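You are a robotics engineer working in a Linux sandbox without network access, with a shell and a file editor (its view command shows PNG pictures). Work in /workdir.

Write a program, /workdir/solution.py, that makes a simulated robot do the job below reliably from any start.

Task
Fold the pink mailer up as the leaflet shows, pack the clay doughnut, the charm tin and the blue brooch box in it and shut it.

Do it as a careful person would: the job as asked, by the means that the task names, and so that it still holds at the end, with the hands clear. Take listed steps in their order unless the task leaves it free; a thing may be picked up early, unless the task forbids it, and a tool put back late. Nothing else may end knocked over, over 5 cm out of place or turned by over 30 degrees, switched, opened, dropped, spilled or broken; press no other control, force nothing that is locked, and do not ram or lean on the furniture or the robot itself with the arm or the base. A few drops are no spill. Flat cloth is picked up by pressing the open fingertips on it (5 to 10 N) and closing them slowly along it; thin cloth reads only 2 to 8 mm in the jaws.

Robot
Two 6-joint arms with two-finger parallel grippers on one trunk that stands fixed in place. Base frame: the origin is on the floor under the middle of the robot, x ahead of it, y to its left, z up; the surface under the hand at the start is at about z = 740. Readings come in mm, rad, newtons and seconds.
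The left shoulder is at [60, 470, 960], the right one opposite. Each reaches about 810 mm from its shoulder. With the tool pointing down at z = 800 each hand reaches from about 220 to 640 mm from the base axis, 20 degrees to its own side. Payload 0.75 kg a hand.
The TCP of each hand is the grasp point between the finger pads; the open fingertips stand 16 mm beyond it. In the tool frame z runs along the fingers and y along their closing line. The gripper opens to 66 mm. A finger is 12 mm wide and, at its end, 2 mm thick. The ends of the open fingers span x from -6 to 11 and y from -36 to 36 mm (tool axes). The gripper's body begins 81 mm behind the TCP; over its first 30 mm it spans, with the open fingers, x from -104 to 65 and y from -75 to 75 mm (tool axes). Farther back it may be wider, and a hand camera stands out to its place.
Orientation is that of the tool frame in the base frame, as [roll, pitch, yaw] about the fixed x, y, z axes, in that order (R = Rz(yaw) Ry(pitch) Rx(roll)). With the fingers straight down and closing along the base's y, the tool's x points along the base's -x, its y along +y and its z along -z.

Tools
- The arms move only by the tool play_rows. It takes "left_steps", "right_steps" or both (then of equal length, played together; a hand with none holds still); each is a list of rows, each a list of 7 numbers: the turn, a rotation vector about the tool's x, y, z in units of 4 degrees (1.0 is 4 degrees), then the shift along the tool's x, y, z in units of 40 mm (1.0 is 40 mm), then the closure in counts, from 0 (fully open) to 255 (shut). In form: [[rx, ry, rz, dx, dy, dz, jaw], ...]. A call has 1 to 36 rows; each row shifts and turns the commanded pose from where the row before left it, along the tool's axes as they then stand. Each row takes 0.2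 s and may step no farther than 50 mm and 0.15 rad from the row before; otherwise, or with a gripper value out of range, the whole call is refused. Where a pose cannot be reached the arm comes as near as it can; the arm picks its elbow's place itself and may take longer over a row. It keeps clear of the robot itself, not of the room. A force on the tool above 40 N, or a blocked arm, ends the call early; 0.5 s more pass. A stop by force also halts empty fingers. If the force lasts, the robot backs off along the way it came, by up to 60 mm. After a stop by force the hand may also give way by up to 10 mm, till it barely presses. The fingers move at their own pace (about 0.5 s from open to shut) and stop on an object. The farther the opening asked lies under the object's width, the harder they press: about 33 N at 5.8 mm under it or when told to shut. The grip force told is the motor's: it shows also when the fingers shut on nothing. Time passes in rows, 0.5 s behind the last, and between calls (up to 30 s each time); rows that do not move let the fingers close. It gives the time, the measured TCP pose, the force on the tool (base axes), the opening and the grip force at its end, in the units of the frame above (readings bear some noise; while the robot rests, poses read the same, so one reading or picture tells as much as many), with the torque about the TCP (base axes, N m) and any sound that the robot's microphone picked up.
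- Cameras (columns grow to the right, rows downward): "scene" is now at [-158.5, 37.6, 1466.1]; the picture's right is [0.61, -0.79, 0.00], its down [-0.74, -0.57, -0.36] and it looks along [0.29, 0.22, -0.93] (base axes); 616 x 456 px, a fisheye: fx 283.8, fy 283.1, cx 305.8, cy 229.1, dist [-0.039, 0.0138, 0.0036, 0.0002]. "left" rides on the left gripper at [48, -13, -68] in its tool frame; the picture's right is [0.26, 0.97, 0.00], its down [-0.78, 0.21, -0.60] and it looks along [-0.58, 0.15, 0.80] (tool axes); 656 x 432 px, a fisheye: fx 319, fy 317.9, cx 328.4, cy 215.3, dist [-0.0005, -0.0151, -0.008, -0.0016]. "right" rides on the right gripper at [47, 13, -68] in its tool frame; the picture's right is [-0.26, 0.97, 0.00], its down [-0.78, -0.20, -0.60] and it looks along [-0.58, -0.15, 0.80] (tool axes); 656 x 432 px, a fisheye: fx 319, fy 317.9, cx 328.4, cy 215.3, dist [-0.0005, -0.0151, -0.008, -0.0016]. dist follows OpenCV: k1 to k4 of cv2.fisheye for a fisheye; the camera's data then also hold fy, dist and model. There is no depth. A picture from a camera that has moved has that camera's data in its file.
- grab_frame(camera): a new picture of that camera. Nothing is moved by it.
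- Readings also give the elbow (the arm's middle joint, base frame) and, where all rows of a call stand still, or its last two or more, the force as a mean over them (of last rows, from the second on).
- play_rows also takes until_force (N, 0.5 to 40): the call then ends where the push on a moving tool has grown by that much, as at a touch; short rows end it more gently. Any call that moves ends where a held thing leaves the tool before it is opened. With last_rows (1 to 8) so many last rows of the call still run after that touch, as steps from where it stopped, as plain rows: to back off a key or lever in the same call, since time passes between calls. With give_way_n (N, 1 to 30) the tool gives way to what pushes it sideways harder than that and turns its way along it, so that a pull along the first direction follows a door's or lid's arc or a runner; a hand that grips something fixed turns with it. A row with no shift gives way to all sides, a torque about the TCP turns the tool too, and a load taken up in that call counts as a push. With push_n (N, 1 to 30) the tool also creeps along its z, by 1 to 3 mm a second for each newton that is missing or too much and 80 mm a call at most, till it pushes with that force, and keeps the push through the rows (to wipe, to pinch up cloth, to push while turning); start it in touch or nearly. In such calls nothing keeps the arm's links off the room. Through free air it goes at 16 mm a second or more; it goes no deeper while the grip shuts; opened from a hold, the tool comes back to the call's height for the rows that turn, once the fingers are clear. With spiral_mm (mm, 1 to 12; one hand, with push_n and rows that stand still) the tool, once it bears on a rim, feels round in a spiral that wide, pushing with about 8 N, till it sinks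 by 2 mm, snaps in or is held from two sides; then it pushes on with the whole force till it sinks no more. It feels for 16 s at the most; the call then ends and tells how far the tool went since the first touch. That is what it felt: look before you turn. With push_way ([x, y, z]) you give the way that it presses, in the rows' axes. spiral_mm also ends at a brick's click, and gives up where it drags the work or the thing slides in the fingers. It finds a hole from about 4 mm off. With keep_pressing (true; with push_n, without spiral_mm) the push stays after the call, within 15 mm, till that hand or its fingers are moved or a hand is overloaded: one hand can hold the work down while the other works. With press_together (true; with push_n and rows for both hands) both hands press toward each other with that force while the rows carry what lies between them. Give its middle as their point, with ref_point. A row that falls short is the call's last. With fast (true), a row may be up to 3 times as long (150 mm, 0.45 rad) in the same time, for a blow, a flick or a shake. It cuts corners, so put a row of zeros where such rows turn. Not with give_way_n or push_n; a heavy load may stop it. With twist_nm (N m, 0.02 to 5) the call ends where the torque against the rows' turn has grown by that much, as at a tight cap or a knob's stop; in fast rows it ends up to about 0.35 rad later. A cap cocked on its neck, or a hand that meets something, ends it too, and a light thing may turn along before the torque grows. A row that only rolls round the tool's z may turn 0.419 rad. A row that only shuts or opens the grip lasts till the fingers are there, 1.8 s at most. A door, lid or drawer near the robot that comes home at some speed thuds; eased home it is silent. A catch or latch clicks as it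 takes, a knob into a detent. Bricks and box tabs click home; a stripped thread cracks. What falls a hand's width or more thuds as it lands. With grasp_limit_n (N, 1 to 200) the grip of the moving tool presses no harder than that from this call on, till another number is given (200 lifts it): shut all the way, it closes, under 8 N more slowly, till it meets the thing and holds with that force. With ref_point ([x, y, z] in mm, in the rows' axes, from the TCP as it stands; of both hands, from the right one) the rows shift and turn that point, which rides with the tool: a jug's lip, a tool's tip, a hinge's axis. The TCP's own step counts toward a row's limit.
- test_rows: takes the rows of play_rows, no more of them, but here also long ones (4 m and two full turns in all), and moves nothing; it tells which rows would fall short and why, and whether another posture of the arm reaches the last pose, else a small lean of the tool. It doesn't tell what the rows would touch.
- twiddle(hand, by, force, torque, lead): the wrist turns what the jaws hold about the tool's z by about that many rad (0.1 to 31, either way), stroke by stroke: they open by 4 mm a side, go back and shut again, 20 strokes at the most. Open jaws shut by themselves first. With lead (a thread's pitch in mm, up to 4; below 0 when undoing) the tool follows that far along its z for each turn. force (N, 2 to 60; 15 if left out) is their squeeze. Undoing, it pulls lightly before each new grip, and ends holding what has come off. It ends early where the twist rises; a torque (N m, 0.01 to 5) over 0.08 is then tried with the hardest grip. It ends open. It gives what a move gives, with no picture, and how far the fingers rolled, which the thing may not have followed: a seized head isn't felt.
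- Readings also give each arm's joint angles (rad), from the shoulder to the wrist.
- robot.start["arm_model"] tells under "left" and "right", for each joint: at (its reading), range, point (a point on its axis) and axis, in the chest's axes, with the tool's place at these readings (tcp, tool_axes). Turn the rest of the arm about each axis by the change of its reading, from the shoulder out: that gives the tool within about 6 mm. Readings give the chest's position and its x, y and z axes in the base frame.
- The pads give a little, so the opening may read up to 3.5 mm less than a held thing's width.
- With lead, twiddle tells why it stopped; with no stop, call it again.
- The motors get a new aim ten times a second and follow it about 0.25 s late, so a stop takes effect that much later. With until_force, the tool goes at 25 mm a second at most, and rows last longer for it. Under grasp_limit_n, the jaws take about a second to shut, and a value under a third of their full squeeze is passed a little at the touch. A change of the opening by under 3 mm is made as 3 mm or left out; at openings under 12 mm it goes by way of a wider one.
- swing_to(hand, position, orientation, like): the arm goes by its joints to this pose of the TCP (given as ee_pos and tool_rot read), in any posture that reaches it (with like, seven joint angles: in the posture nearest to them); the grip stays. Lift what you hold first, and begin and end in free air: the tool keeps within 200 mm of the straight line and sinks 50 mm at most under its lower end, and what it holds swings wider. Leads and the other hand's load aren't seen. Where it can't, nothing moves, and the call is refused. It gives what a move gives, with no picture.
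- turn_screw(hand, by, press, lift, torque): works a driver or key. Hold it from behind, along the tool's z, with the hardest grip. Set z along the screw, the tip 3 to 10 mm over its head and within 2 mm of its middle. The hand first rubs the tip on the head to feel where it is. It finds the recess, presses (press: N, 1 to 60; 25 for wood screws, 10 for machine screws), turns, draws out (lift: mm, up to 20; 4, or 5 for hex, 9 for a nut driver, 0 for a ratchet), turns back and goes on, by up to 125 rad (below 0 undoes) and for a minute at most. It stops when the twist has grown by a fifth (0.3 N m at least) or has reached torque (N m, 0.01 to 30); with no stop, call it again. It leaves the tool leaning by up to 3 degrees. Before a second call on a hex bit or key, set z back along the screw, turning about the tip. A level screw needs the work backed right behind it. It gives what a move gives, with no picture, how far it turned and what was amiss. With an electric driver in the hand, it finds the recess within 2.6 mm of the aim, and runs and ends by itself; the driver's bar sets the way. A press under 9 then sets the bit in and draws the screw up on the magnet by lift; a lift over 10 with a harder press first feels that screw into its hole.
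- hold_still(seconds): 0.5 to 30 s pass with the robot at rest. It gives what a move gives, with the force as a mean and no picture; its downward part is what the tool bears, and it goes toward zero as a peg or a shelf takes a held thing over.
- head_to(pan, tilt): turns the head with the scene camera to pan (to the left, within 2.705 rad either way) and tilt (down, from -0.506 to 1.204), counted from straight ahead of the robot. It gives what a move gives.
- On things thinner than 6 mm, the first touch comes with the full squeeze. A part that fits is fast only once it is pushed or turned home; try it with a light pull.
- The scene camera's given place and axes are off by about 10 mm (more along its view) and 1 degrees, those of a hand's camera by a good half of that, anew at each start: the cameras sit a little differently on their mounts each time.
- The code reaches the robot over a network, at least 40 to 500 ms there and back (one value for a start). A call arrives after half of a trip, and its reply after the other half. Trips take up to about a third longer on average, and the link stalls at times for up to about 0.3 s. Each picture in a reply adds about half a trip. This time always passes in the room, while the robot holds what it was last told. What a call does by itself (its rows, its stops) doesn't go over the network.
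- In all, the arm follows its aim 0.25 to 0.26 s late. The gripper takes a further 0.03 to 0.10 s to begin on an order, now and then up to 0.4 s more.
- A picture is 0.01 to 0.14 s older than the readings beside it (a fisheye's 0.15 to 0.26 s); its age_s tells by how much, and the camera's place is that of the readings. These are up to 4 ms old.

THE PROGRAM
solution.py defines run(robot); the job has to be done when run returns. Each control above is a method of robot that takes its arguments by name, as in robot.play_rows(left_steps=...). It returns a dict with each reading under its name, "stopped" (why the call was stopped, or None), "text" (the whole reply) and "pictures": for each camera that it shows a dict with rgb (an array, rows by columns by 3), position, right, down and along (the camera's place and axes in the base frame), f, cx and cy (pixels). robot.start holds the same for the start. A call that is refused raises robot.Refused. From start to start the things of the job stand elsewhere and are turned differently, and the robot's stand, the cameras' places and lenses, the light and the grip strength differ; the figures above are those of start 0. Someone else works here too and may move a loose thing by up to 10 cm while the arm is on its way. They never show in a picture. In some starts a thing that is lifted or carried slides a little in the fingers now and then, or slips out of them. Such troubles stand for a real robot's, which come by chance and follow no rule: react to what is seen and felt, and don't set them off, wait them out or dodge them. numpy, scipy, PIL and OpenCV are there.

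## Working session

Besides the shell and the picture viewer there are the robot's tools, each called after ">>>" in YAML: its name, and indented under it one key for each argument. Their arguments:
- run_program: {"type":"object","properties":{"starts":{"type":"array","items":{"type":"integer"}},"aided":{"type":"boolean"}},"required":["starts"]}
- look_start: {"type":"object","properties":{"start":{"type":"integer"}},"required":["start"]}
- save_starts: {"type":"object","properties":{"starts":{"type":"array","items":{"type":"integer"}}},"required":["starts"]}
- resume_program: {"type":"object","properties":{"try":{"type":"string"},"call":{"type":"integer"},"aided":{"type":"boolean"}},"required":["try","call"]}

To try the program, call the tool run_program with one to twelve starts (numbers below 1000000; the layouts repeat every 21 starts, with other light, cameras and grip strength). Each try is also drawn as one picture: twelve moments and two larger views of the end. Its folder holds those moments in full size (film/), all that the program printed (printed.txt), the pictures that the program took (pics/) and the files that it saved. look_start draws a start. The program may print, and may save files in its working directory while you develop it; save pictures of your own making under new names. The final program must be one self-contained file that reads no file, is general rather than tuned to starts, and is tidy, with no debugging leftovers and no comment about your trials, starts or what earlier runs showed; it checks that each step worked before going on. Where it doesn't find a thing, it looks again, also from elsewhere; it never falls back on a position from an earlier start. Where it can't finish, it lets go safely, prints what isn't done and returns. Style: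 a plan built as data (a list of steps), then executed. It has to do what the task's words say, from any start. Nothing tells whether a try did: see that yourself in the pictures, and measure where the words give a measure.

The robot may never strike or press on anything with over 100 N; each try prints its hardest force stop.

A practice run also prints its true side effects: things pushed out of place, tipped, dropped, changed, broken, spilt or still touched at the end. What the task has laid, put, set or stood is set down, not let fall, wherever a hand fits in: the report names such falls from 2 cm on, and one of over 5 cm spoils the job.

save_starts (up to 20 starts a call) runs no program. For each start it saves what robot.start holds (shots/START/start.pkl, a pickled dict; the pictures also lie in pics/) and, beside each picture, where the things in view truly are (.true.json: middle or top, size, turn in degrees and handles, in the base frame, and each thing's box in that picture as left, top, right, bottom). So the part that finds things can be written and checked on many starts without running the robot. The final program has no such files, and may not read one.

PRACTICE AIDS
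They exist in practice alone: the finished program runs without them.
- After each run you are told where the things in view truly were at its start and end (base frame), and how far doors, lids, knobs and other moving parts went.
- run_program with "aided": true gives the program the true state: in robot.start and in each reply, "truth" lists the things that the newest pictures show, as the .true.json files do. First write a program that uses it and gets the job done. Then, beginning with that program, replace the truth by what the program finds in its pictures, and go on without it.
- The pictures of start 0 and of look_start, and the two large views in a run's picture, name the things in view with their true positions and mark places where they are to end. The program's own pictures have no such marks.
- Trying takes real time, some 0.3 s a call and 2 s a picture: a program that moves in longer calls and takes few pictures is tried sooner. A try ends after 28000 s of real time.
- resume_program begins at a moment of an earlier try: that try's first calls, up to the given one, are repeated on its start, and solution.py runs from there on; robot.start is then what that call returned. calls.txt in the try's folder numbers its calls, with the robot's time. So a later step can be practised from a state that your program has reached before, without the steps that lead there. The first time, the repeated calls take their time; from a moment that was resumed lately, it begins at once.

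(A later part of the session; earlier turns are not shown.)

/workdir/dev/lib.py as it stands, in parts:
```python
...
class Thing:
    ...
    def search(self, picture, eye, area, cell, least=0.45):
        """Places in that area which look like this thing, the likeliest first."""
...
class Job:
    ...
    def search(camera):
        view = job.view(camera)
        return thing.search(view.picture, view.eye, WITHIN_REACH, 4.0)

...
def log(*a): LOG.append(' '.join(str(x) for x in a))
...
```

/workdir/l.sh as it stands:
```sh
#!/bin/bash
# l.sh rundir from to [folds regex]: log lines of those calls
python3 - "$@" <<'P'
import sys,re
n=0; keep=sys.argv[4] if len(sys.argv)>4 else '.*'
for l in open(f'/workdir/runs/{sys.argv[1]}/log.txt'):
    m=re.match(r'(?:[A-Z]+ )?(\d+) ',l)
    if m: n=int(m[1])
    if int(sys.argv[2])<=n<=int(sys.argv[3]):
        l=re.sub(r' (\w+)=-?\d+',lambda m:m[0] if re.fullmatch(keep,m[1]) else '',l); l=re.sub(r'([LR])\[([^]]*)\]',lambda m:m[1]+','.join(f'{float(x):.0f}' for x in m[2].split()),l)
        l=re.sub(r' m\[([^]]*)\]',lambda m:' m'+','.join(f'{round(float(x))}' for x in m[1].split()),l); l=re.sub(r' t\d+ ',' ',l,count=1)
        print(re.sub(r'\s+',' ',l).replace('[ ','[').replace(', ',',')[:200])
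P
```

View /tmp/a.png

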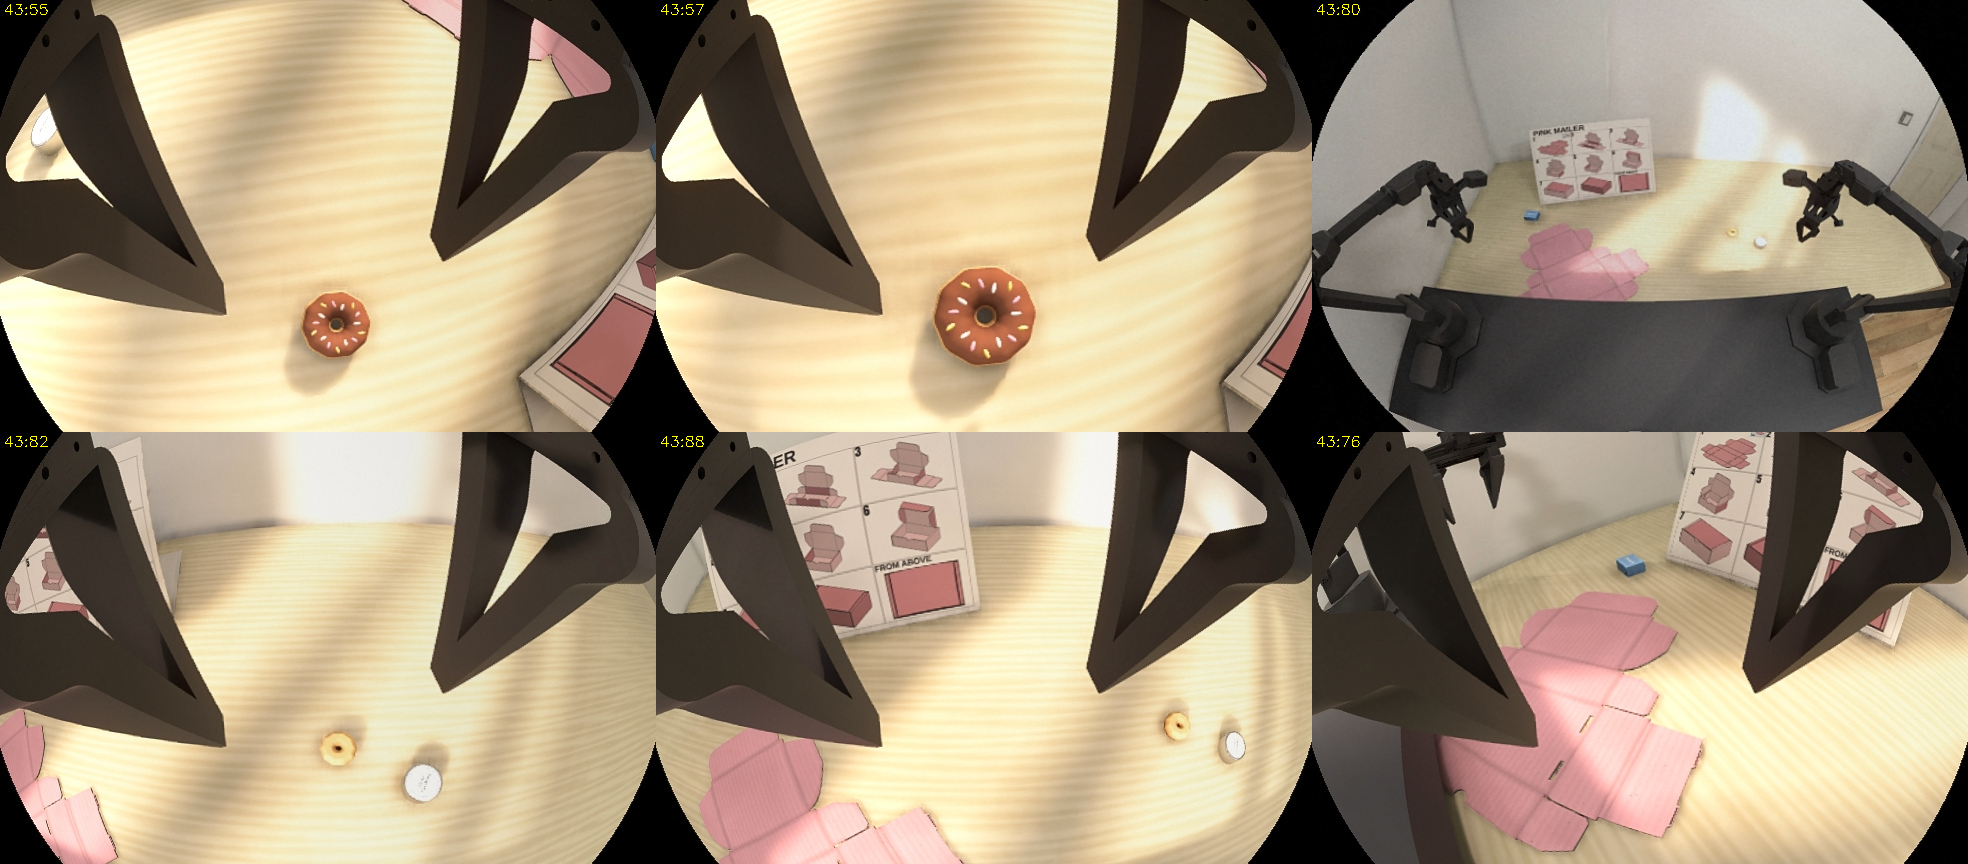

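```bash
cd /workdir; cat dev/t0.py dev/t2.py dev/t3.py; cat src/d_rig.py | sed -n 1,175p
```

```text
"""collect recorded thing searches -> /tmp/things.pkl : (dir,call,cam,data,eye,name,truth,where)"""
import sys,glob,pickle,re,os
D=[]
for d in sorted(glob.glob('/workdir/runs/*')):
    if int(os.path.basename(d)[:3])<47 or not os.path.exists(d+'/rec.pkl'): continue
    R={r[0]:r for r in pickle.load(open(d+'/rec.pkl','rb'))}; seen=set()
    for l in open(d+'/log.txt'):
        m=re.match(r'FIND (\d+) (\w+):\d+ (.{7}) ',l)
        if m and (m[1],m[3]) not in seen:
            seen.add((m[1],m[3])); n,_,kw,rep=R[int(m[1])]
            T={t['name']:t for t in rep.get('truth') or []}; t=[v for k,v in T.items() if k[:7]==m[3]]
            mm=re.search(r'true \[([^]]*)\] (\S+) (\S+)',l); t=t[0] if t else dict(centre=[float(v) for v in mm[1].split(',')],yaw=float(mm[2]),tilt=float(mm[3]),stale=1)
            D.append((os.path.basename(d),n,kw['camera'],rep['pictures'][kw['camera']],kw['eye'],m[3],t,m[2]))
pickle.dump(D,open('/tmp/things.pkl','wb')); print(len(D))
"""evaluate Thing.search on recorded views and on the start pictures"""
import sys; sys.path.insert(0,'/workdir/dev'); sys.path.insert(0,'/workdir')
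src=open('/workdir/dev/lib.py').read().replace('score > 0.42','score > 0.2').replace('score > least','score > 0.2').replace('score > 0.5)','score > 0.2)'); exec(src)
import json,collections
D=pickle.load(open('/tmp/things.pkl','rb')); only=sys.argv[1:] 
for s in range(21):
    st=pickle.load(open(f'/workdir/shots/{s}/start.pkl','rb')); import tl
    T=tl.truth(s)
    for th in THINGS:
        if th.name in T: p=st['pictures']['scene']; D.append((f'000_shot_{s}',0,'scene',p,Picture(p).told,th.name[:7],T[th.name],'shot'))
R=collections.defaultdict(list)
for d,n,cam,data,eye,name,t,wh in D:
    th=next(x for x in THINGS if x.name[:7]==name)
    if only and name[:2] not in only: continue
    p=Picture({**data,'rgb':cv2.imdecode(data['rgb'],1)} if np.ndim(data['rgb'])<3 else data); c=np.array(t['centre'][:2])
    F=th.search(p,eye,*((WITHIN_REACH,4.0) if wh in('locate','search','shot') else ((c-140,c+160),3.0)))
    e=[np.linalg.norm(f[:2,3]-c) for f in F]; lim=45 if wh=='shot' else 22
    true=max([s for s,x in zip(th.scores,e) if x<lim],default=0); false=max([(s,*f[:2,3]) for s,x,f in zip(th.scores,e,F) if x>=lim],default=(0,0,0))
    R[name,wh[:5],cam[0]=='s'].append((true,false,d[9:],n))
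for k,v in sorted(R.items()):
    print(k,len(v),'med %.2f'%np.median([x[0] for x in v]),'| low',*[f'{x[0]:.2f}@{x[2]}:{x[3]}' for x in sorted(v)[:4]],'| false',*[f'{x[1][0]:.2f}@{x[2]}:{x[3]}({x[1][1]:.0f},{x[1][2]:.0f})' for x in sorted(v,key=lambda x:-x[1][0])[:2]])
"""show evidence of one recorded search: t3.py dir:call:name ..."""
import sys; sys.path.insert(0,'/workdir/dev'); sys.path.insert(0,'/workdir')
exec(open('/workdir/dev/lib.py').read().replace('score > least','score > 0.1'))
D=pickle.load(open('/tmp/things.pkl','rb')); rows=[]
for a in sys.argv[1:]:
    d0,n0,nm=a.split(':')
    d,n,cam,data,eye,name,t,wh=next(x for x in D if x[0]==d0 and x[1]==int(n0) and x[5][:2]==nm)
    th=next(x for x in THINGS if x.name[:7]==name); p=Picture({**data,'rgb':cv2.imdecode(data['rgb'],1)}); c=np.array(t['centre'][:2])
    area=(c-150,c+150); F=th.search(p,eye,area,3.0); print(a,[(f[:2,3]-c,round(float(s),2)) for f,s in zip(F[:2],th.scores)])
    rgb,pl,lit=plan_view(p,eye,area,th.points[:,2].mean(),1.0); ev=colours(rgb,lit,1.0)[th.colour]
    rows.append(np.vstack([rgb,np.dstack([ev*255]*3)]))
cv2.imwrite('/tmp/a.png',np.hstack(rows)[...,::-1].clip(0,255).astype(np.uint8))
# ---------------------------------------------------------------- moving the soft arms

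STIFFNESS = np.array([48.0, 265, 227, 78, 37, 10.4])            # N m per rad
SAG = np.array([0, 3.6, 1.5, 5, 6, 0]) / 1000                   # rad that a joint sinks per N m of weight
FRICTION = np.array([2.8, 5, 5, 3, 4, 3]) / 1000                # rad by which an unloaded joint trails
FRICTION_GROWTH = np.array([0, 0.28, 0.15, 0, 0, 0])            # per N m of weight
MOST_ROWS = 36
CALIBRATION_SPREAD = np.array([10, 10, 10, 40, 40, 50, 5, 5, 2, 9, 8, 11, 10, 10, 10.0])


class Aim:
    """Where the fingertips are to be: their pose, the opening, and the force that they exert."""

    def __init__(self, tip, opening=None, force=(0, 0, 0)):
        self.tip, self.opening, self.force = tip, opening, np.asarray(force, float)


class Arm:
    """One arm: its calibration, and the commands that make up for its friction and softness."""

    def __init__(self, hand, start):
        self.hand, self.bow = hand, 1
        self.calibration = np.zeros(15)     # joint offsets, shift of the base, nudge of the camera
        self.trail = np.zeros(6)            # the way that each joint last moved, from -1 to 1
        self.habits = np.c_[np.zeros(6), FRICTION]      # each joint's offset and friction, learnt on the way
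        self.doubt = np.array([np.diag([0.008, 0.15 * f]) ** 2 for f in FRICTION])
        self.read(start)
        self.told_mount = inverse(self.reading) @ Picture(start["pictures"][hand]).told
        self.aim = Aim(self.tip, OPEN)
        self.command = self.reading

    def read(self, reply):
        axes = Rotation.from_euler("xyz", reply[self.hand + "_tool_rot"]).as_matrix()
        self.reading = pose(reply[self.hand + "_ee_pos"], axes)
        self.motors = joints(self.hand, self.reading, self.bow)
        self.opening = reply[self.hand + "_grip_width"]
        self.force = np.array(reply[self.hand + "_wrist_force"])

    def tool(self, motors, calibration):
        return pose(calibration[6:9]) @ forward(self.hand, motors + calibration[:6] / 1000)

    def mount(self, calibration):
        return pose(calibration[9:12]) @ self.told_mount @ nudge(np.r_[0, 0, 0, calibration[12:]])

    @property
    def tip(self):
        return self.tool(self.motors, self.calibration) @ pose(TIP)

    @property
    def eye(self):
        return self.tool(self.motors, self.calibration) @ self.mount(self.calibration)

    @property
    def miss(self):
        return self.tip[:3, 3] - self.aim.tip[:3, 3]

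    def motors_for(self, tip):
        tcp = pose(-self.calibration[6:9]) @ tip @ pose(-TIP)
        return joints(self.hand, tcp, self.bow) - self.calibration[:6] / 1000

    def leg(self, a, b):
        """The straight way from aim a to aim b, rolling the way that the wrist allows: its length and turn too."""
        za, zb = a.tip[:3, 2], b.tip[:3, 2]
        swing = unit(np.cross(za, zb)) * np.arccos(np.clip(za @ zb, -1, 1))
        roll = turn_of((turn(swing) @ a.tip[:3, :3]).T @ b.tip[:3, :3])[2]
        wrist = (self.motors_for(b.tip) - self.motors_for(a.tip))[5]
        roll += 2 * np.pi * np.round((wrist - roll) / (2 * np.pi))
        shift = b.tip[:3, 3] - a.tip[:3, 3]

        def part(t):
            tip = pose(a.tip[:3, 3] + t * shift, turn(t * swing) @ a.tip[:3, :3] @ turn(Z * t * roll))
            return Aim(tip, b.opening, a.force + t * (b.force - a.force))

        return part, np.linalg.norm(shift), np.hypot(np.linalg.norm(swing), roll)

    def curve(self, a, b):
        """Like leg, but with every joint turning evenly."""
        first, last = self.motors_for(a.tip), self.motors_for(b.tip)

        def part(t):
            return Aim(self.tool(first + t * (last - first), self.calibration) @ pose(TIP), b.opening)

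        tips = [part(t).tip for t in np.linspace(0, 1, 9)]
        steps = [inverse(one) @ other for one, other in zip(tips, tips[1:])]
        return (part, 8 * max(np.linalg.norm(step[:3, 3]) for step in steps),
                max(8 * max(np.linalg.norm(turn_of(step)) for step in steps), np.abs(last - first).max() / 2))

    def row(self, aim, motors_before):
        """The row that takes the fingertips to the aim, and the motors' angles there."""
        motors = self.motors_for(aim.tip)
        self.trail = np.clip(self.trail + (motors - motors_before) / 0.0015, -1, 1)
        tcp, points, axes = chain(self.hand, motors)
        torque = np.cross(axes, carry(tcp, TIP) - points) @ aim.force / 1000
        load, terms = self.lag_terms(motors)
        wanted = forward(self.hand, motors - SAG * load + (terms * self.habits).sum(1) + torque / STIFFNESS)
        step = inverse(self.command) @ wanted
        rotation, shift = turn_of(step), step[:3, 3]
        rotation = rotation * min(1, 0.148 / (np.linalg.norm(rotation) + 1e-9))
        shift = shift * min(1, 49 / (np.linalg.norm(shift) + 1e-9))
        self.command, self.aim = self.command @ pose(shift, turn(rotation)), aim
        jaw = int(round(255 * np.clip(1 - aim.opening / OPEN, 0, 1)))
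        return [*map(float, np.degrees(rotation) / 4), *map(float, shift / 40), jaw], motors

    def lag_terms(self, motors):
        """The arm's weight on each joint, and the factors of its offset and its friction."""
        tcp, points, axes = chain(self.hand, motors)
        links = ((7.8, points[1:3].mean(0), 2), (7.4, points[2:4].mean(0), 3), (7.4, points[3] + 85 * tcp[:3, 2], 6))
        load = -sum(weight * np.cross(axes, middle - points)[:, 2] * (np.arange(6) < borne_by)
                    for weight, middle, borne_by in links) / 1000
        return load, np.c_[np.ones(6), self.trail * (1 + FRICTION_GROWTH * np.abs(load))]

    def learn(self):
        """One step of a Kalman filter for each joint, after a move that ended in free air."""
        motors = self.motors_for(self.aim.tip)
        _, terms = self.lag_terms(motors)
        self.doubt[:, 0, 0] += 0.0009 ** 2
        spread = np.einsum("jab,jb->ja", self.doubt, terms)
        noise = np.where(np.abs(self.trail) > 0.99, 0.0028, 0.02)
        gain = spread / ((spread * terms).sum(1) + noise ** 2)[:, None]
        self.habits += gain * np.clip(motors - self.motors, -0.02, 0.02)[:, None]
        self.doubt -= gain[:, :, None] * spread[:, None]


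class Rig:
    """Both arms and the cameras."""

    def __init__(self, robot):
        self.robot = robot
        self.arms = {hand: Arm(hand, robot.start) for hand in SIDE}
        self.heard = ""

    def take(self, reply):
        for arm in self.arms.values():
            arm.read(reply)
        self.heard += str(reply.get("heard") or "")
        if reply["stopped"]:
            for arm in self.arms.values():
                arm.command = arm.reading
            if "left the tool" not in reply["stopped"]:
                for arm in self.arms.values():
                    arm.aim = Aim(arm.tip, arm.aim.opening)
                raise Trouble("a move was stopped: " + reply["stopped"])
        return reply

    def send(self, hand, tcp):
        """Command a pose outright. Rows only add to the commanded pose, which a stop leaves unknown."""
        arm = self.arms[hand]
        like = np.insert(joints(hand, tcp, arm.bow) * np.where([1, 0, 0, 1, 0, 1], -SIDE[hand], 1), 2, 0)
        for _ in range(3):
            reply = self.robot.swing_to(hand=hand, position=tcp[:3, 3].tolist(), like=like.tolist(),
                                        orientation=Rotation.from_matrix(tcp[:3, :3]).as_euler("xyz").tolist())
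            if not self.take(reply)["stopped"]:
                arm.command = tcp
                return

    def swing(self, hand, tip, bow):
        arm = self.arms[hand]
        arm.bow = bow
        self.send(hand, forward(hand, arm.motors_for(tip)))
        arm.aim, arm.trail = Aim(arm.tip, arm.aim.opening), np.zeros(6)

    def move(self, ways, speed=150.0, free=True, curved=False, **options):
        """Take each hand through its aims, in step with the other, at speed mm per second."""
        ways = {hand: [self.arms[hand].aim] + (way if isinstance(way, list) else [way]) for hand, way in ways.items()}
        aims = {hand: [] for hand in ways}
        last = max(map(len, ways.values())) - 1
        for index in range(1, last + 1):
            legs = {}
            for hand, way in ways.items():
                a, b = way[min(index, len(way)) - 1], way[min(index, len(way) - 1)]
                b.opening = a.opening if b.opening is None else b.opening
                legs[hand] = (Arm.curve if curved else Arm.leg)(self.arms[hand], a, b)
            count = max(int(np.ceil(max(1, length / (0.2 * speed), angle / 0.125))) for _, length, angle in legs.values())
            stages = list(np.arange(1, count + 1) / count)
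            if index == last and max(length for _, length, _ in legs.values()) > 5 * count:
```

```bash
cd /workdir; sed -n 175,222p src/d_rig.py; cat src/g_fold.py | sed -n 1,75p; grep -n "^def " src/g_fold.py
```

```text
            if index == last and max(length for _, length, _ in legs.values()) > 5 * count:
                stages.insert(-1, 1 - 0.25 / count)
            for hand, (part, _, _) in legs.items():
                aims[hand] += [part(t) for t in stages]
        self.play(aims, **options)
        if free:
            for hand in aims:
                self.arms[hand].learn()

    def play(self, aims, **options):
        """Play one row for each aim. Card that shifts in the jaws stops a call, which is then taken up again."""
        while any(aims.values()):
            passed = {hand: [(arm.command, arm.aim)] for hand, arm in self.arms.items()}
            steps = {hand + "_steps": [] for hand in aims}
            for hand, way in aims.items():
                arm = self.arms[hand]
                motors = arm.motors if len(way) == 1 else arm.motors_for(arm.aim.tip)
                for aim in way[:MOST_ROWS]:
                    row, motors = arm.row(aim, motors)
                    steps[hand + "_steps"].append(row)
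                    passed[hand].append((arm.command, aim))
            reply = self.take(self.robot.play_rows(**steps, **options))
            if "out of reach" in reply["text"]:
                for hand in aims:
                    self.swing(hand, pose(5 * Z) @ self.arms[hand].tip, self.arms[hand].bow)
                raise Trouble("a pose was out of reach")
            stop = re.search(r"row (\d+)", reply["stopped"] or "")
            done = int(stop[1]) if stop else MOST_ROWS
            for hand, states in passed.items() if reply["stopped"] else ():
                command, self.arms[hand].aim = states[:done + 1][-1]
                self.send(hand, command)
            aims = {hand: way[done:] for hand, way in aims.items()}

    def settle(self, *hands, tolerance=1.2, tries=4):
        """Correct hands in free air until they are where they were sent."""
        for _ in range(tries):
            off = [hand for hand in hands if np.linalg.norm(self.arms[hand].miss) > tolerance]
            if not off:
                return
            self.move({hand: self.arms[hand].aim for hand in off})

    def picture(self, camera):
        return Picture(self.robot.grab_frame(camera=camera)["pictures"][camera])

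    def turn_head(self, pan, tilt):
        self.take(self.robot.head_to(pan=float(pan), tilt=tilt))

    def rest(self, seconds=0.5):
# ---------------------------------------------------------------- steps: holding the mailer still

INSIDE = 20, -65, 90        # the attitude of a hand that presses on the floor between the raised walls
UPRIGHT = 0, -90, 0, -20    # that of a hand on a side wall, pitched away from the lid


def press_floor(hand, spot, axes, force, rise=30):
    """Pin the mailer to the table with the shut fingertips."""
    if hand.holding == "floor":
        hand.go(hand.here(), hand.here(up=rise), hand.at((*spot, rise + 2), axes), speed=120)
    else:
        let_go(hand)
        hand.fly(hand.at((-30, 150, 110), axes, 0))
        hand.look()
        hand.go(hand.at((spot[0] - 8, spot[1] + 25, 85), axes), hand.at((*spot, 22), axes))
    hand.holding = "floor"
    hand.work(hand.at((*spot, 6.5), axes), hand.at((*spot, 6.5), axes, force=-force * Z))


def pinch_wall(hand):
    """Hold the mailer by the finished side wall."""
    def astride(height, opening, force=0):
        return hand.at((-25, 85, height), UPRIGHT, opening, -force * Z)

    if hand.holding != "wall":
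        let_go(hand)
        hand.fly(hand.at((-30, 170, 130), (10, -90, 0, -20), 34))
        hand.go(astride(90, 34))
        hand.look()
        hand.go(astride(70, 34), astride(25, 34), speed=100)
        hand.settle(1.2)
        hand.holding = "wall"
        hand.work(*[astride(25, 0)] * 4, astride(25, 0, 14))
        require(4 < hand.arm.opening < 13, "the side wall is not between the fingers")


def shift(hand, goal):
    """Slide the mailer by its side wall."""
    pinch_wall(hand)
    if np.linalg.norm(nudge_of(inverse(goal) @ hand.job.place) * np.repeat([1, 0.15], 3)) > 10:
        tip = goal @ inverse(hand.job.place) @ hand.arm.aim.tip
        hand.work(hand.here(force=-2 * Z), Aim(tip, force=-2 * Z), Aim(tip, force=-14 * Z), speed=60)
        hand.job.place = pose(hand.arm.miss * (1, 1, 0)) @ goal


def hold_still(hand, spot):
    if hand.job.spreads[hand.crease("inner")] == LOCKED:
        pinch_wall(hand)
    elif hand.holding != "floor" or np.linalg.norm(hand.outer_finger()[:2] - spot) > 12:
        press_floor(hand, spot, INSIDE, 18)


def on_side_wall(hand, height, down=0, opening=40, y=71, x=0):
    """Both fingers laid across the top of a side wall, or of the ears that stand in its place."""
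    return hand.at((x, y, height), (55, -90, -90), opening, -down * Z)


def span_ears(hand):
    """Hold the front and the back wall upright by drawing their folded ears together."""
    let_go(hand)
    hand.fly(on_side_wall(hand, 110, 0, 44, 130))
    hand.look()
    hand.go(on_side_wall(hand, 68, 0, 44))
    hand.settle()
    hand.holding = "top"
    for stage in ((52, 5, 44), (48, 9, 34), (44, 12, 24), (40, 14, 13)):
        hand.work(*[on_side_wall(hand, *stage)] * 2, speed=30)
    hand.expect(["front", "back"], (85, 85))


def let_go(hand):
    if hand.holding == "floor":
        hand.go(hand.here(), hand.here(up=50, back=35))
    elif hand.holding == "wall":
        hand.go(hand.here(0), hand.here(30), hand.here(30), hand.here(30, up=65), speed=100)
7:def press_floor(hand, spot, axes, force, rise=30):
20:def pinch_wall(hand):
37:def shift(hand, goal):
46:def hold_still(hand, spot):
53:def on_side_wall(hand, height, down=0, opening=40, y=71, x=0):
58:def span_ears(hand):
71:def let_go(hand):
90:def skim(hand, x, y, z, force=(0, 0, 0), lean=14):
95:def edge_height(hand, flap, x, y):
99:def get_under(hand, flaps, x, edge, length, lift, raised):
136:def raise_wall(job, wall, most):
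179:def set_wall(job, wall):
215:def fold_ear(job, side, wall, least):
248:def raise_side(job, side):
268:def roll_over(hand):
299:def lock_side(job, side):
339:def turn_wing(job, side):
368:def astride_wing(hand, angle, back=0, spare=0, push=0, up=0):
376:def set_wing(job, side):
400:def turn_tuck(job):
428:def on_tuck(hand, lid, tuck, pitch, opening, push=0, up=0):
435:def astride_tuck(hand, lid, tuck, down=0, spare=0, back=0):
444:def pinch_tuck(job):
473:def tuck_in(job):
485:def shut_lid(job):
```

```bash
cd /workdir; awk '/^def raise_side/,/^def turn_wing/' src/g_fold.py; cat src/h_plan.py; sed -n 1,50p src/b_model.py
```

```text
def raise_side(job, side):
    hand = job.hands[side]
    if hand.fold("outer") > 30:
        return

    def pushing(angle, share=1.0, radius=100):
        return skim(hand, -8, SIDEWALL + radius * cos(angle) + 2 * sin(angle), 1.5 + radius * sin(angle),
                    2.6 * share * np.array([0, -sin(angle), cos(angle)]), 58)

    hold_still(hand.other, (-4, 38))
    get_under(hand, SIDE_FLAPS, -8, 200, 55, 16, (6, 3.5, 3))
    hand.expect(SIDE_FLAPS, (46, 1, 1), (84, 1, 1), (20, 1, 1), (5, 20, 20), (2, 1, 1))
    for angle in (30, 60, 88):
        hand.work(pushing(angle - 20), pushing(angle - 10), pushing(angle), speed=50)
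    job.rig.rest(4)
    hand.work(pushing(75, 0.6), pushing(60, 0.2), pushing(45, 0), pushing(35, 0), pushing(35, 0, 135), speed=80)
    hand.look()
    require(hand.fold("outer") > 30, f"the {side} side wall has not come up")


def roll_over(hand):
    """Roll the inner wall over the ears, pinch it against the outer one and draw its tabs down into their slots."""
    def rolling(outer, bend, radius, lean, opening, push=0, down=0):
        top = min(0.8 * bend, 95)
        frame = panel_frames({"left outer": outer, "left top": top, "left inner": bend - top})["left inner"]
        axes = lean, -90, 0, -20 * np.clip((56 - lean) / 40, 0, 1)
        return hand.at(carry(frame, (-4, 148.2 + radius, -1)), axes, opening, push * frame[:3, 2] - down * Z, -1)

    def astride(height, width=10, opening=0, down=0):
        return hand.at((0, SIDEWALL + 1 - width / 2, height), UPRIGHT, opening, -down * Z)

    hand.fly(hand.at((-6, 200, 85), (50, -90, 0), OPEN, finger=-1))
    hand.look()
    outer, bent = min(hand.fold("outer") - 6, 65), max(hand.fold("top") + hand.fold("inner") - 12, 0)
    hand.expect(SIDE_FLAPS, (90, 76, 103), (54, 40, 66), (85, 60, 60), (50, 10, 70), (46, 20, 20))
    hand.work(rolling(outer, bent, 44, 50, OPEN), rolling(65, bent, 42, 52, OPEN, 1),
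              rolling(90, bent, 40, np.interp(bent, (45, 135), (54, 4)), np.interp(bent, (60, 135), (OPEN, 44)), 2, 1))
    hand.work(*[rolling(outer, bend, 38, *rest) for outer, bend, *rest in (
        (92, 22, 54, OPEN, 4, 2), (92, 45, 52, OPEN, 4, 1), (92, 68, 42, 64, 5, 0),
        (90, 90, 28, 58, 0, 5), (90, 112, 14, 52, 0, 5), (90, 135, 4, 44, 0, 5)) if bend > min(bent, 130)])
    hand.work(astride(15, 30, 36, 2))
    hand.work(astride(15, 22), astride(15, 14), *[astride(15)] * 3)
    require(hand.arm.opening < 13, f"the {hand.name} inner wall does not go down behind the ears")
    hand.work(*[astride(15)] * 4, grasp_limit_n=7)
    for height, down in ((13, 10), (11, 16), (9, 20)):
        hand.work(*[astride(height, down=down)] * 3)
    hand.work(*[astride(12, opening=opening) for opening in (0, 14, 14, 24, 24)], astride(75, opening=24),
              speed=80, grasp_limit_n=200)
    hand.go(hand.at((-25, 140, 115), UPRIGHT))


def lock_side(job, side):
    """Close a side wall, and press on its top with the sides of both fingers until the tabs click."""
    hand = job.hands[side]
    if job.spreads[hand.crease("inner")] == LOCKED:
        return
    if "click" not in job.rig.heard:
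        if job.spreads[hand.other.crease("inner")] == LOCKED:
            pinch_wall(hand.other)
        else:
            span_ears(hand.other)
        roll_over(hand)
    hand.fly(on_side_wall(hand, 110, y=135))
    hand.look()
    if hand.fold("outer") < 78:
        job.rig.heard = ""
        raise Trouble(f"the {side} side wall has sprung open")
    hand.go(on_side_wall(hand, 62))
    for down in (6, 11, 15):
        hand.work(*[on_side_wall(hand, 52, down)] * 2)
        if job.rig.heard.count("click") > 1:
            break
    hand.work(on_side_wall(hand, 52), on_side_wall(hand, 75), speed=60)
    require("click" in job.rig.heard, f"the tabs of the {side} wall have not clicked home")
    job.rig.heard = ""
    job.lock({hand.crease(name): angle for name, angle in zip(
        SIDE_FLAPS + ["front ear", "back ear", "front", "back"], (89.5, 90, 90, 89.5, 89.5, 89, 89))})
    hand.go(on_side_wall(hand, 110, y=160))
    if hand.other.holding == "top":
        for ear in ("front ear", "back ear"):
            hand.other.expect([ear], 72, 95, 45)
        let_go(hand.other)


# ---------------------------------------------------------------- steps: the lid

LID_HINGE = np.array([FRONT, 0, 54.7])
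LID_LENGTH = TUCK - LID
WING_PLACES = {"left": on_table(365, 50, 0), "right": on_table(345, -20, 0)}


def turn_wing(job, side):
# ---------------------------------------------------------------- the plan

PLAN = [
    ("find the mailer and calibrate on it", calibrate),
    ("clear a place to fold it", clear_workplace),
    ("slide it there", slide, NEAR_LEFT, 12),
    ("refine the calibration", refine_calibration),
    ("raise the back wall", raise_wall, "back", 92),
    ("raise the front wall", raise_wall, "front", 88),
    ("crease the front wall", set_wall, "front"),
    ("crease the back wall", set_wall, "back"),
    ("fold the right back ear in", fold_ear, "right", "back", 72),
    ("fold the right front ear in", fold_ear, "right", "front", 72),
    ("fold the left back ear in", fold_ear, "left", "back", 72),
    ("fold the left front ear in", fold_ear, "left", "front", 72),
    ("raise the left side wall", raise_side, "left"),
    ("roll the left side wall over and lock it", lock_side, "left"),
    ("square the right back ear", fold_ear, "right", "back", 87),
    ("square the right front ear", fold_ear, "right", "front", 87),
    ("raise the right side wall", raise_side, "right"),
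    ("roll the right side wall over and lock it", lock_side, "right"),
    ("turn the lid's right wing", turn_wing, "right"),
    ("crease the lid's right wing", set_wing, "right"),
    ("turn the lid's left wing", turn_wing, "left"),
    ("crease the lid's left wing", set_wing, "left"),
    ("fold the tuck flap", turn_tuck),
    ("pack the clay doughnut", pack, DOUGHNUT),
    ("pack the charm tin", pack, TIN),
    ("pack the blue brooch box", pack, BROOCH_BOX),
    ("shut the lid", shut_lid),
]
ATTEMPTS = 4


def carry_out(job, action, *arguments):
    """Do one step. After trouble, get clear, look again and try anew; gives the last trouble if it stays undone."""
    for attempt in range(ATTEMPTS):
        try:
            if attempt:
                job.recover()
                if job.survey:
                    job.review()
            return action(job, *arguments)
        except (Trouble, job.rig.robot.Refused) as trouble:
            complaint = trouble
    return complaint


def run(robot):
    job = Job(robot)
    for index, (_, *step) in enumerate(PLAN):
        complaint = carry_out(job, *step)
        if complaint:
            print(f"Stopped, because {complaint}. Not done: " + "; ".join(words for words, *_ in PLAN[index:]) + ".")
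            carry_out(job, Job.recover)
            return
    print("The mailer is folded, packed and shut.")
# ---------------------------------------------------------------- the mailer's die-cut
# Mailer frame: origin under the middle of the floor, x toward the lid, y to the left.

CARD = 3.0
FRONT, SIDEWALL, HEIGHT, LID, TUCK = 56.5, 88.3, 53.0, 109.7, 219.1
EAR_CREASE, WING_CREASE = 85.0, 77.0


def mirrored(half):
    return half + [(x, -y) for x, y in reversed(half)]


def die_cut():
    """Each panel's parent, a point on and the axis of its crease, and its flat outline."""
    panels = {
        "floor": (None, None, None, mirrored([(-FRONT, SIDEWALL), (FRONT, SIDEWALL)])),
        "front": ("floor", (-FRONT, 0), Y,
                  mirrored([(-99.5, 5), (-109.5, 12.2), (-109.5, EAR_CREASE), (-FRONT, EAR_CREASE)])),
        "back": ("floor", (FRONT, 0), -Y, mirrored([(FRONT, EAR_CREASE), (LID, EAR_CREASE)])),
        "lid": ("back", (LID, 0), -Y, mirrored([(LID, WING_CREASE), (TUCK, WING_CREASE)])),
        "tuck": ("lid", (TUCK, 0), -Y,
                 mirrored([(TUCK, 72.7), (247, 72.5), (254.2, 70.2), (260.1, 65.6), (264, 60), (266.6, 52.9)])),
    }
    ear = [(60.5, EAR_CREASE), (60.5, 134), (64, 137.7), (92.2, 137.7), (106.2, 112.2), (107.8, EAR_CREASE)]
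    wing = [(113, WING_CREASE), (114.9, 87.3), (123.2, 98.3), (137.6, 109.7), (159.3, 121.2), (198.1, 121.1),
            (213.4, WING_CREASE)]
    for hand, s in SIDE.items():
        for name, parent, crease, outline in (
                ("front ear", "front", EAR_CREASE, [(-x, y) for x, y in reversed(ear)]),
                ("back ear", "back", EAR_CREASE, ear),
                ("wing", "lid", WING_CREASE, wing),
                ("outer", "floor", SIDEWALL, [(-58, SIDEWALL), (-58, 141.2), (58, 141.2), (58, SIDEWALL)]),
                ("top", hand + " outer", 141.2, [(-54.5, 141.2), (-54, 148.2), (54, 148.2), (54.5, 141.2)]),
                ("inner", hand + " top", 148.2, [(-54, 148.2), (-51, 199.9), (51, 199.9), (54, 148.2)])):
            panels[hand + " " + name] = (parent, (0, s * crease), s * X, [(x, s * y) for x, y in outline][::s])
    return {name: (*rest, np.array(outline, float)) for name, (*rest, outline) in panels.items()}


PANELS = die_cut()
CREASES = [name for name in PANELS if name != "floor"]


def panel_frames(folds):
    """What carries each panel from the flat blank to its place, for crease angles in degrees."""
    frames = {"floor": np.eye(4)}
    for name in CREASES:
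        parent, point, axis, _ = PANELS[name]
        pivot, axes = np.array([*point, CARD / 2]), turn(axis * np.radians(folds.get(name, 0.0)))
        frames[name] = frames[parent] @ pose(pivot - axes @ pivot, axes)
    return frames
```

```bash
cd /workdir; ./l.sh 051_start47 296 352 'front|back|Lo|Lt|Li|Lfe|Lbe'; sed -n 75,90p src/g_fold.py
```

```text
296 let_go:2 R-12,-50,87 m-2,-2,-2 F[3 4 -4] w0.0 M[370,-1,741]a-1 front=75 back=72 Lo=45 Lt=1 Li=1 
297 let_go:9 R-25,-146,120 m1,2,1 F[5 5 -3] w0.0 M[370,-1,741]a-1 Lfe=91 Lo=45 Lt=1 Li=1 
298 stand_by:2 R-32,-216,140 m-2,-1,0 F[4 4 -3] w66.0 M[370,-1,741]a-1 Lfe=91 Lbe=81 Lo=45 Lt=1 Li=1 
299 span_ears:3 R-3,-131,109 m-3,-1,-1 F[2 1 1] w44.0 M[370,-1,741]a-1 Lfe=91 Lo=45 Lt=1 Li=1 
LOOK 300 span_ears:4 r 244/275~1.4 err [1.5 -3.7 -0.5] 
301 span_ears:5 R-2,-73,67 m-2,-2,-1 F[-3 -4 3] w44.0 M[370,-1,741]a-1 front=75 back=72 Lt=1 Li=1 
302 span_ears:6 R-1,-72,66 m-1,-1,-2 F[-4 -3 3] w44.0 M[370,-1,741]a-1 front=75 back=72 Lt=1 Li=1 
303 span_ears:9 R-0,-70,51 m0,1,-1 F[-5 -3 11] w43.1 M[370,-1,741]a-1 front=76 back=73 Lt=1 Li=1 
304 span_ears:9 R-0,-69,48 m0,2,0 F[-7 -5 18] w32.1 M[370,-1,741]a-1 front=80 back=77 Lt=1 Li=1 
305 span_ears:9 R0,-69,44 m0,2,0 F[-7 -6 24] w20.9 M[370,-1,741]a-1 front=86 back=83 Lt=1 Li=1 
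306 span_ears:9 R0,-70,39 m0,1,-1 F[-8 -5 27] w9.2 M[370,-1,741]a-1 front=92 back=90 Lt=1 Li=1 
307 roll_over:11 L-7,222,56 m-1,1,-3 F[0 0 2] w65.8 M[370,-1,741]a-1 front=92 back=90 Lt=1 Li=1 
LOOK 308 roll_over:12 l 120/129~2.1 err [1.1 -4. -0.4] 
309 roll_over:15 L-6,107,74 m-3,-3,0 F[-4 4 3] w65.8 M[370,-1,741]a-1 Lfe=91 Lbe=89 Lo=89 Lt=4 Li=3 
310 roll_over:17 L-5,75,25 m-2,1,-2 F[-2 5 4] w44.2 M[370,-1,741]a-1 front=92 Lfe=91 Lbe=90 Lo=90 Lt=72 Li=68 
311 roll_over:20 L-3,72,15 m-3,-2,0 F[-4 6 3] w36.5 M[370,-1,741]a-1 front=92 Lfe=91 Lbe=90 Lo=89 Lt=73 Li=75 
312 roll_over:21 L1,81,17 m1,-3,2 F[6 -11 -6] w8.4 M[373,-5,743]a-1t1 front=92 Lfe=90 Lbe=90 Lo=90 Lt=68 Li=112 
313 roll_over:23 L1,81,18 m1,-3,2 F[5 -9 -6] w8.8 M[373,-4,743]a-1t1 front=92 Lfe=90 Lbe=90 Lo=90 Lt=68 Li=112 
314 roll_over:25 L-0,82,14 m0,-2,1 F[2 -4 12] w8.8 M[373,-4,741]a-1 front=92 Lfe=90 Lbe=90 Lo=90 Lt=68 Li=112 
315 roll_over:25 L-2,83,6 m-2,-2,-5 F[5 -9 12] w9.0 M[373,-4,741]a-1 front=92 Lfe=90 Lbe=90 Lo=90 Lt=68 Li=112 
316 roll_over:25 L-2,82,5 m-2,-2,-4 F[4 -5 18] w9.0 M[372,-4,741]a-1 front=92 Lfe=90 Lbe=90 Lo=90 Lt=68 Li=112 
317 roll_over:26 L0,84,77 m0,0,2 F[-1 0 -4] w24.2 M[372,-3,747]a0t4 Lfe=89 Lbe=87 Lo=58 Lt=40 Li=68 
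318 roll_over:28 L-24,138,116 m1,-2,1 F[4 -6 -2] w24.2 M[372,-3,747]a0t3 front=92 back=90 Lt=39 Li=66 
319 lock_side:11 L-1,134,111 m-1,-1,1 F[0 -1 3] w40.0 M[372,-3,746]a0t3 front=92 back=90 Lo=52 Lt=39 Li=66 
LOOK 320 lock_side:12 l 160/250~1.5 587/814~0.7 587/814~0.7 err [-0.8 -4.8 -0.3] Lt=-16 
TROUBLE 322 lock_side:15 the left side wall has sprung open | M[372,-3,745]a0t3 front=92 back=90 Lo=52 Lt=39 Li=66 
323 withdraw:9 L-1,139,110 m-2,0,0 F[0 0 3] w40.0 M[372,-3,744]a0t2 front=92 back=90 Lo=52 Lt=39 Li=66 
324 withdraw:12 L2,197,158 m0,0,0 F[5 -3 -3] w40.0 M[372,-3,744]a0t2 front=92 back=90 Lt=39 
325 recover:5 L1,198,156 m0,1,-2 F[4 0 -4] w40.0 M[372,-3,744]a0t2 front=92 back=90 Lt=39 
326 withdraw:9 R1,-64,41 m2,3,1 F[-3 -2 5] w12.3 M[372,-3,741]a0 front=90 back=88 Lt=39 
327 withdraw:12 R-2,-125,87 m0,-1,-1 F[4 3 -5] w12.8 M[372,-3,741]a0 front=83 Lt=39 Li=66 
328 recover:5 R-1,-125,150 m1,-1,-2 F[0 0 -5] w12.8 M[372,-3,741]a0 Lt=39 Li=66 
329 send:7 M[372,-3,741]a0 front=83 back=79 
330 send:7 M[372,-3,741]a0 Lbe=81 Lo=51 Lt=39 Li=66 
332 review:5 L-44,209,188 m1,-1,-2 F[-4 3 -1] w66.0 R-40,-208,189 m-1,2,-1 F[-4 -3 0] w66.0 M[372,-3,741]a0 Lbe=81 Lo=51 Lt=39 Li=66 
LOOK 333 review:7 lrs 1237/1375~0.9 err [0.7 -4.9 -1. ] 
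336 span_ears:3 R-2,-128,109 m-2,2,-1 F[0 -1 2] w44.0 M[372,-3,741]a0 front=83 back=79 Lt=39 
LOOK 337 span_ears:4 r 270/308~1.4 err [1.1 -3.2 -0.6] 
338 span_ears:5 R-1,-69,68 m-1,2,0 F[-4 -3 3] w44.0 M[372,-3,741]a0 front=83 back=79 Lfe=89 
339 span_ears:6 R-2,-69,66 m-2,2,-2 F[-1 -1 -4] w44.0 M[372,-3,741]a0 front=83 back=79 Lfe=89 
340 span_ears:6 R-1,-71,68 m-1,0,0 F[5 3 -4] w44.0 M[372,-3,741]a0 front=83 back=79 Lfe=89 
341 span_ears:9 R0,-72,50 m0,-1,-2 F[-7 -4 12] w43.1 M[372,-3,741]a0 front=84 back=79 Lfe=89 
342 span_ears:9 R1,-71,48 m1,0,0 F[-5 -4 16] w32.3 M[372,-3,741]a0 front=85 back=81 Lfe=89 
343 span_ears:9 R1,-72,44 m1,-1,0 F[-9 -6 22] w21.6 M[372,-3,741]a0 front=89 back=86 Lfe=89 
344 span_ears:9 R1,-72,40 m1,-2,0 F[-10 -9 28] w11.9 M[372,-3,741]a0 front=92 back=92 Lfe=89 
345 roll_over:11 L-5,223,61 m1,1,1 F[1 0 2] w66.0 M[372,-3,741]a0 front=92 back=92 Lt=39 Li=66 
LOOK 346 roll_over:12 l 115/124~2.0 err [2.2 -4.4 -0.6] 
347 roll_over:15 L-2,70,40 m-1,4,-4 F[-5 7 3] w56.3 M[373,-3,741]a0 Lfe=89 Lbe=89 Lo=79 Lt=40 Li=71 
348 roll_over:17 L1,77,29 m4,2,2 F[-3 9 8] w45.1 M[376,-4,742]a-2 Lfe=89 Lbe=89 Lo=84 Lt=35 Li=103 
349 roll_over:20 L11,73,28 m11,-2,13 F[-5 8 15] w37.0 M[382,-7,741]a-6 front=92 Lfe=89 Lbe=89 Lo=86 Lt=30 Li=111 
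350 roll_over:21 L5,76,28 m5,-9,13 F[6 -11 0] w23.8 M[381,-6,741]a-5 front=92 Lfe=90 Lbe=90 Lo=90 Lt=6 Li=143 
TROUBLE 350 roll_over:22 the left inner wall does not go down behind the ears | M[381,-6,741]a-5 front=92 Lfe=90 Lbe=90 Lo=90 Lt=6 Li=143 
351 withdraw:9 L4,78,26 m4,-6,12 F[5 -9 0] w40.0 M[381,-6,741]a-5 front=92 Lfe=89 Lbe=89 Lo=87 Lt=35 Li=111 
352 withdraw:12 L-25,83,92 m-1,-1,3 F[3 -7 -4] w39.6 M[381,-6,741]a-5 front=92 back=92 Lfe=89 Lo=86 Lt=38 Li=105 
        hand.go(hand.here(0), hand.here(30), hand.here(30), hand.here(30, up=65), speed=100)
    elif hand.holding == "top":
        hand.go(hand.here(), hand.here(up=45), speed=50)
    if hand.holding:
        hand.holding = None
        hand.go(Aim(pose(hand.job.place[:3, :3] @ (hand.flip * (-15, 100, 30))) @ hand.arm.aim.tip))
        hand.stand_by()


# ---------------------------------------------------------------- steps: front and back wall

END = {"front": -1, "back": 1}
ON_FLAT = {"front": (WORKPLACE, (4, -25), (30, -95, -70)), "back": (NEAR_LEFT, (-5, -30), (40, -35, -90))}


def skim(hand, x, y, z, force=(0, 0, 0), lean=14):
```

```bash
cd /workdir; for d in runs/04[89]_* runs/050_* runs/051_*; do python3 - $d <<'P'
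import sys,re
d=sys.argv[1]; out=[]; 
for l in open(d+'/log.txt'):
    m=re.match(r'(\d+) roll_over:(\d+) ',l)
    if m and int(m[2]) in (21,25,26):
        h=re.search(r' ([LR])\[([^]]*)\]',l); s=h[1]; p=[round(float(x)) for x in h[2].split()]
        f=dict(re.findall(r' (\w+)=(-?\d+)',l)); w=re.search(r' w(\S+)',l)[1]
        t=f"{f.get(s+'t','')}/{f.get(s+'i','')}"+('C' if 'click' in l else '')
        if m[2]=='21': out.append(f"\n{d[5:8]}_{d[14:]} {m[1]} {s} x{p[0]} w{w} {t} f{f.get('front','')} b{f.get('back','')} |")
        elif m[2]=='25': out.append(f"z{p[2]} {t}")
        else: out.append(f"| o{f.get(s+'o','')} {t}")
print(' '.join(out),end='')
P
done
```

```text
(no output)
```

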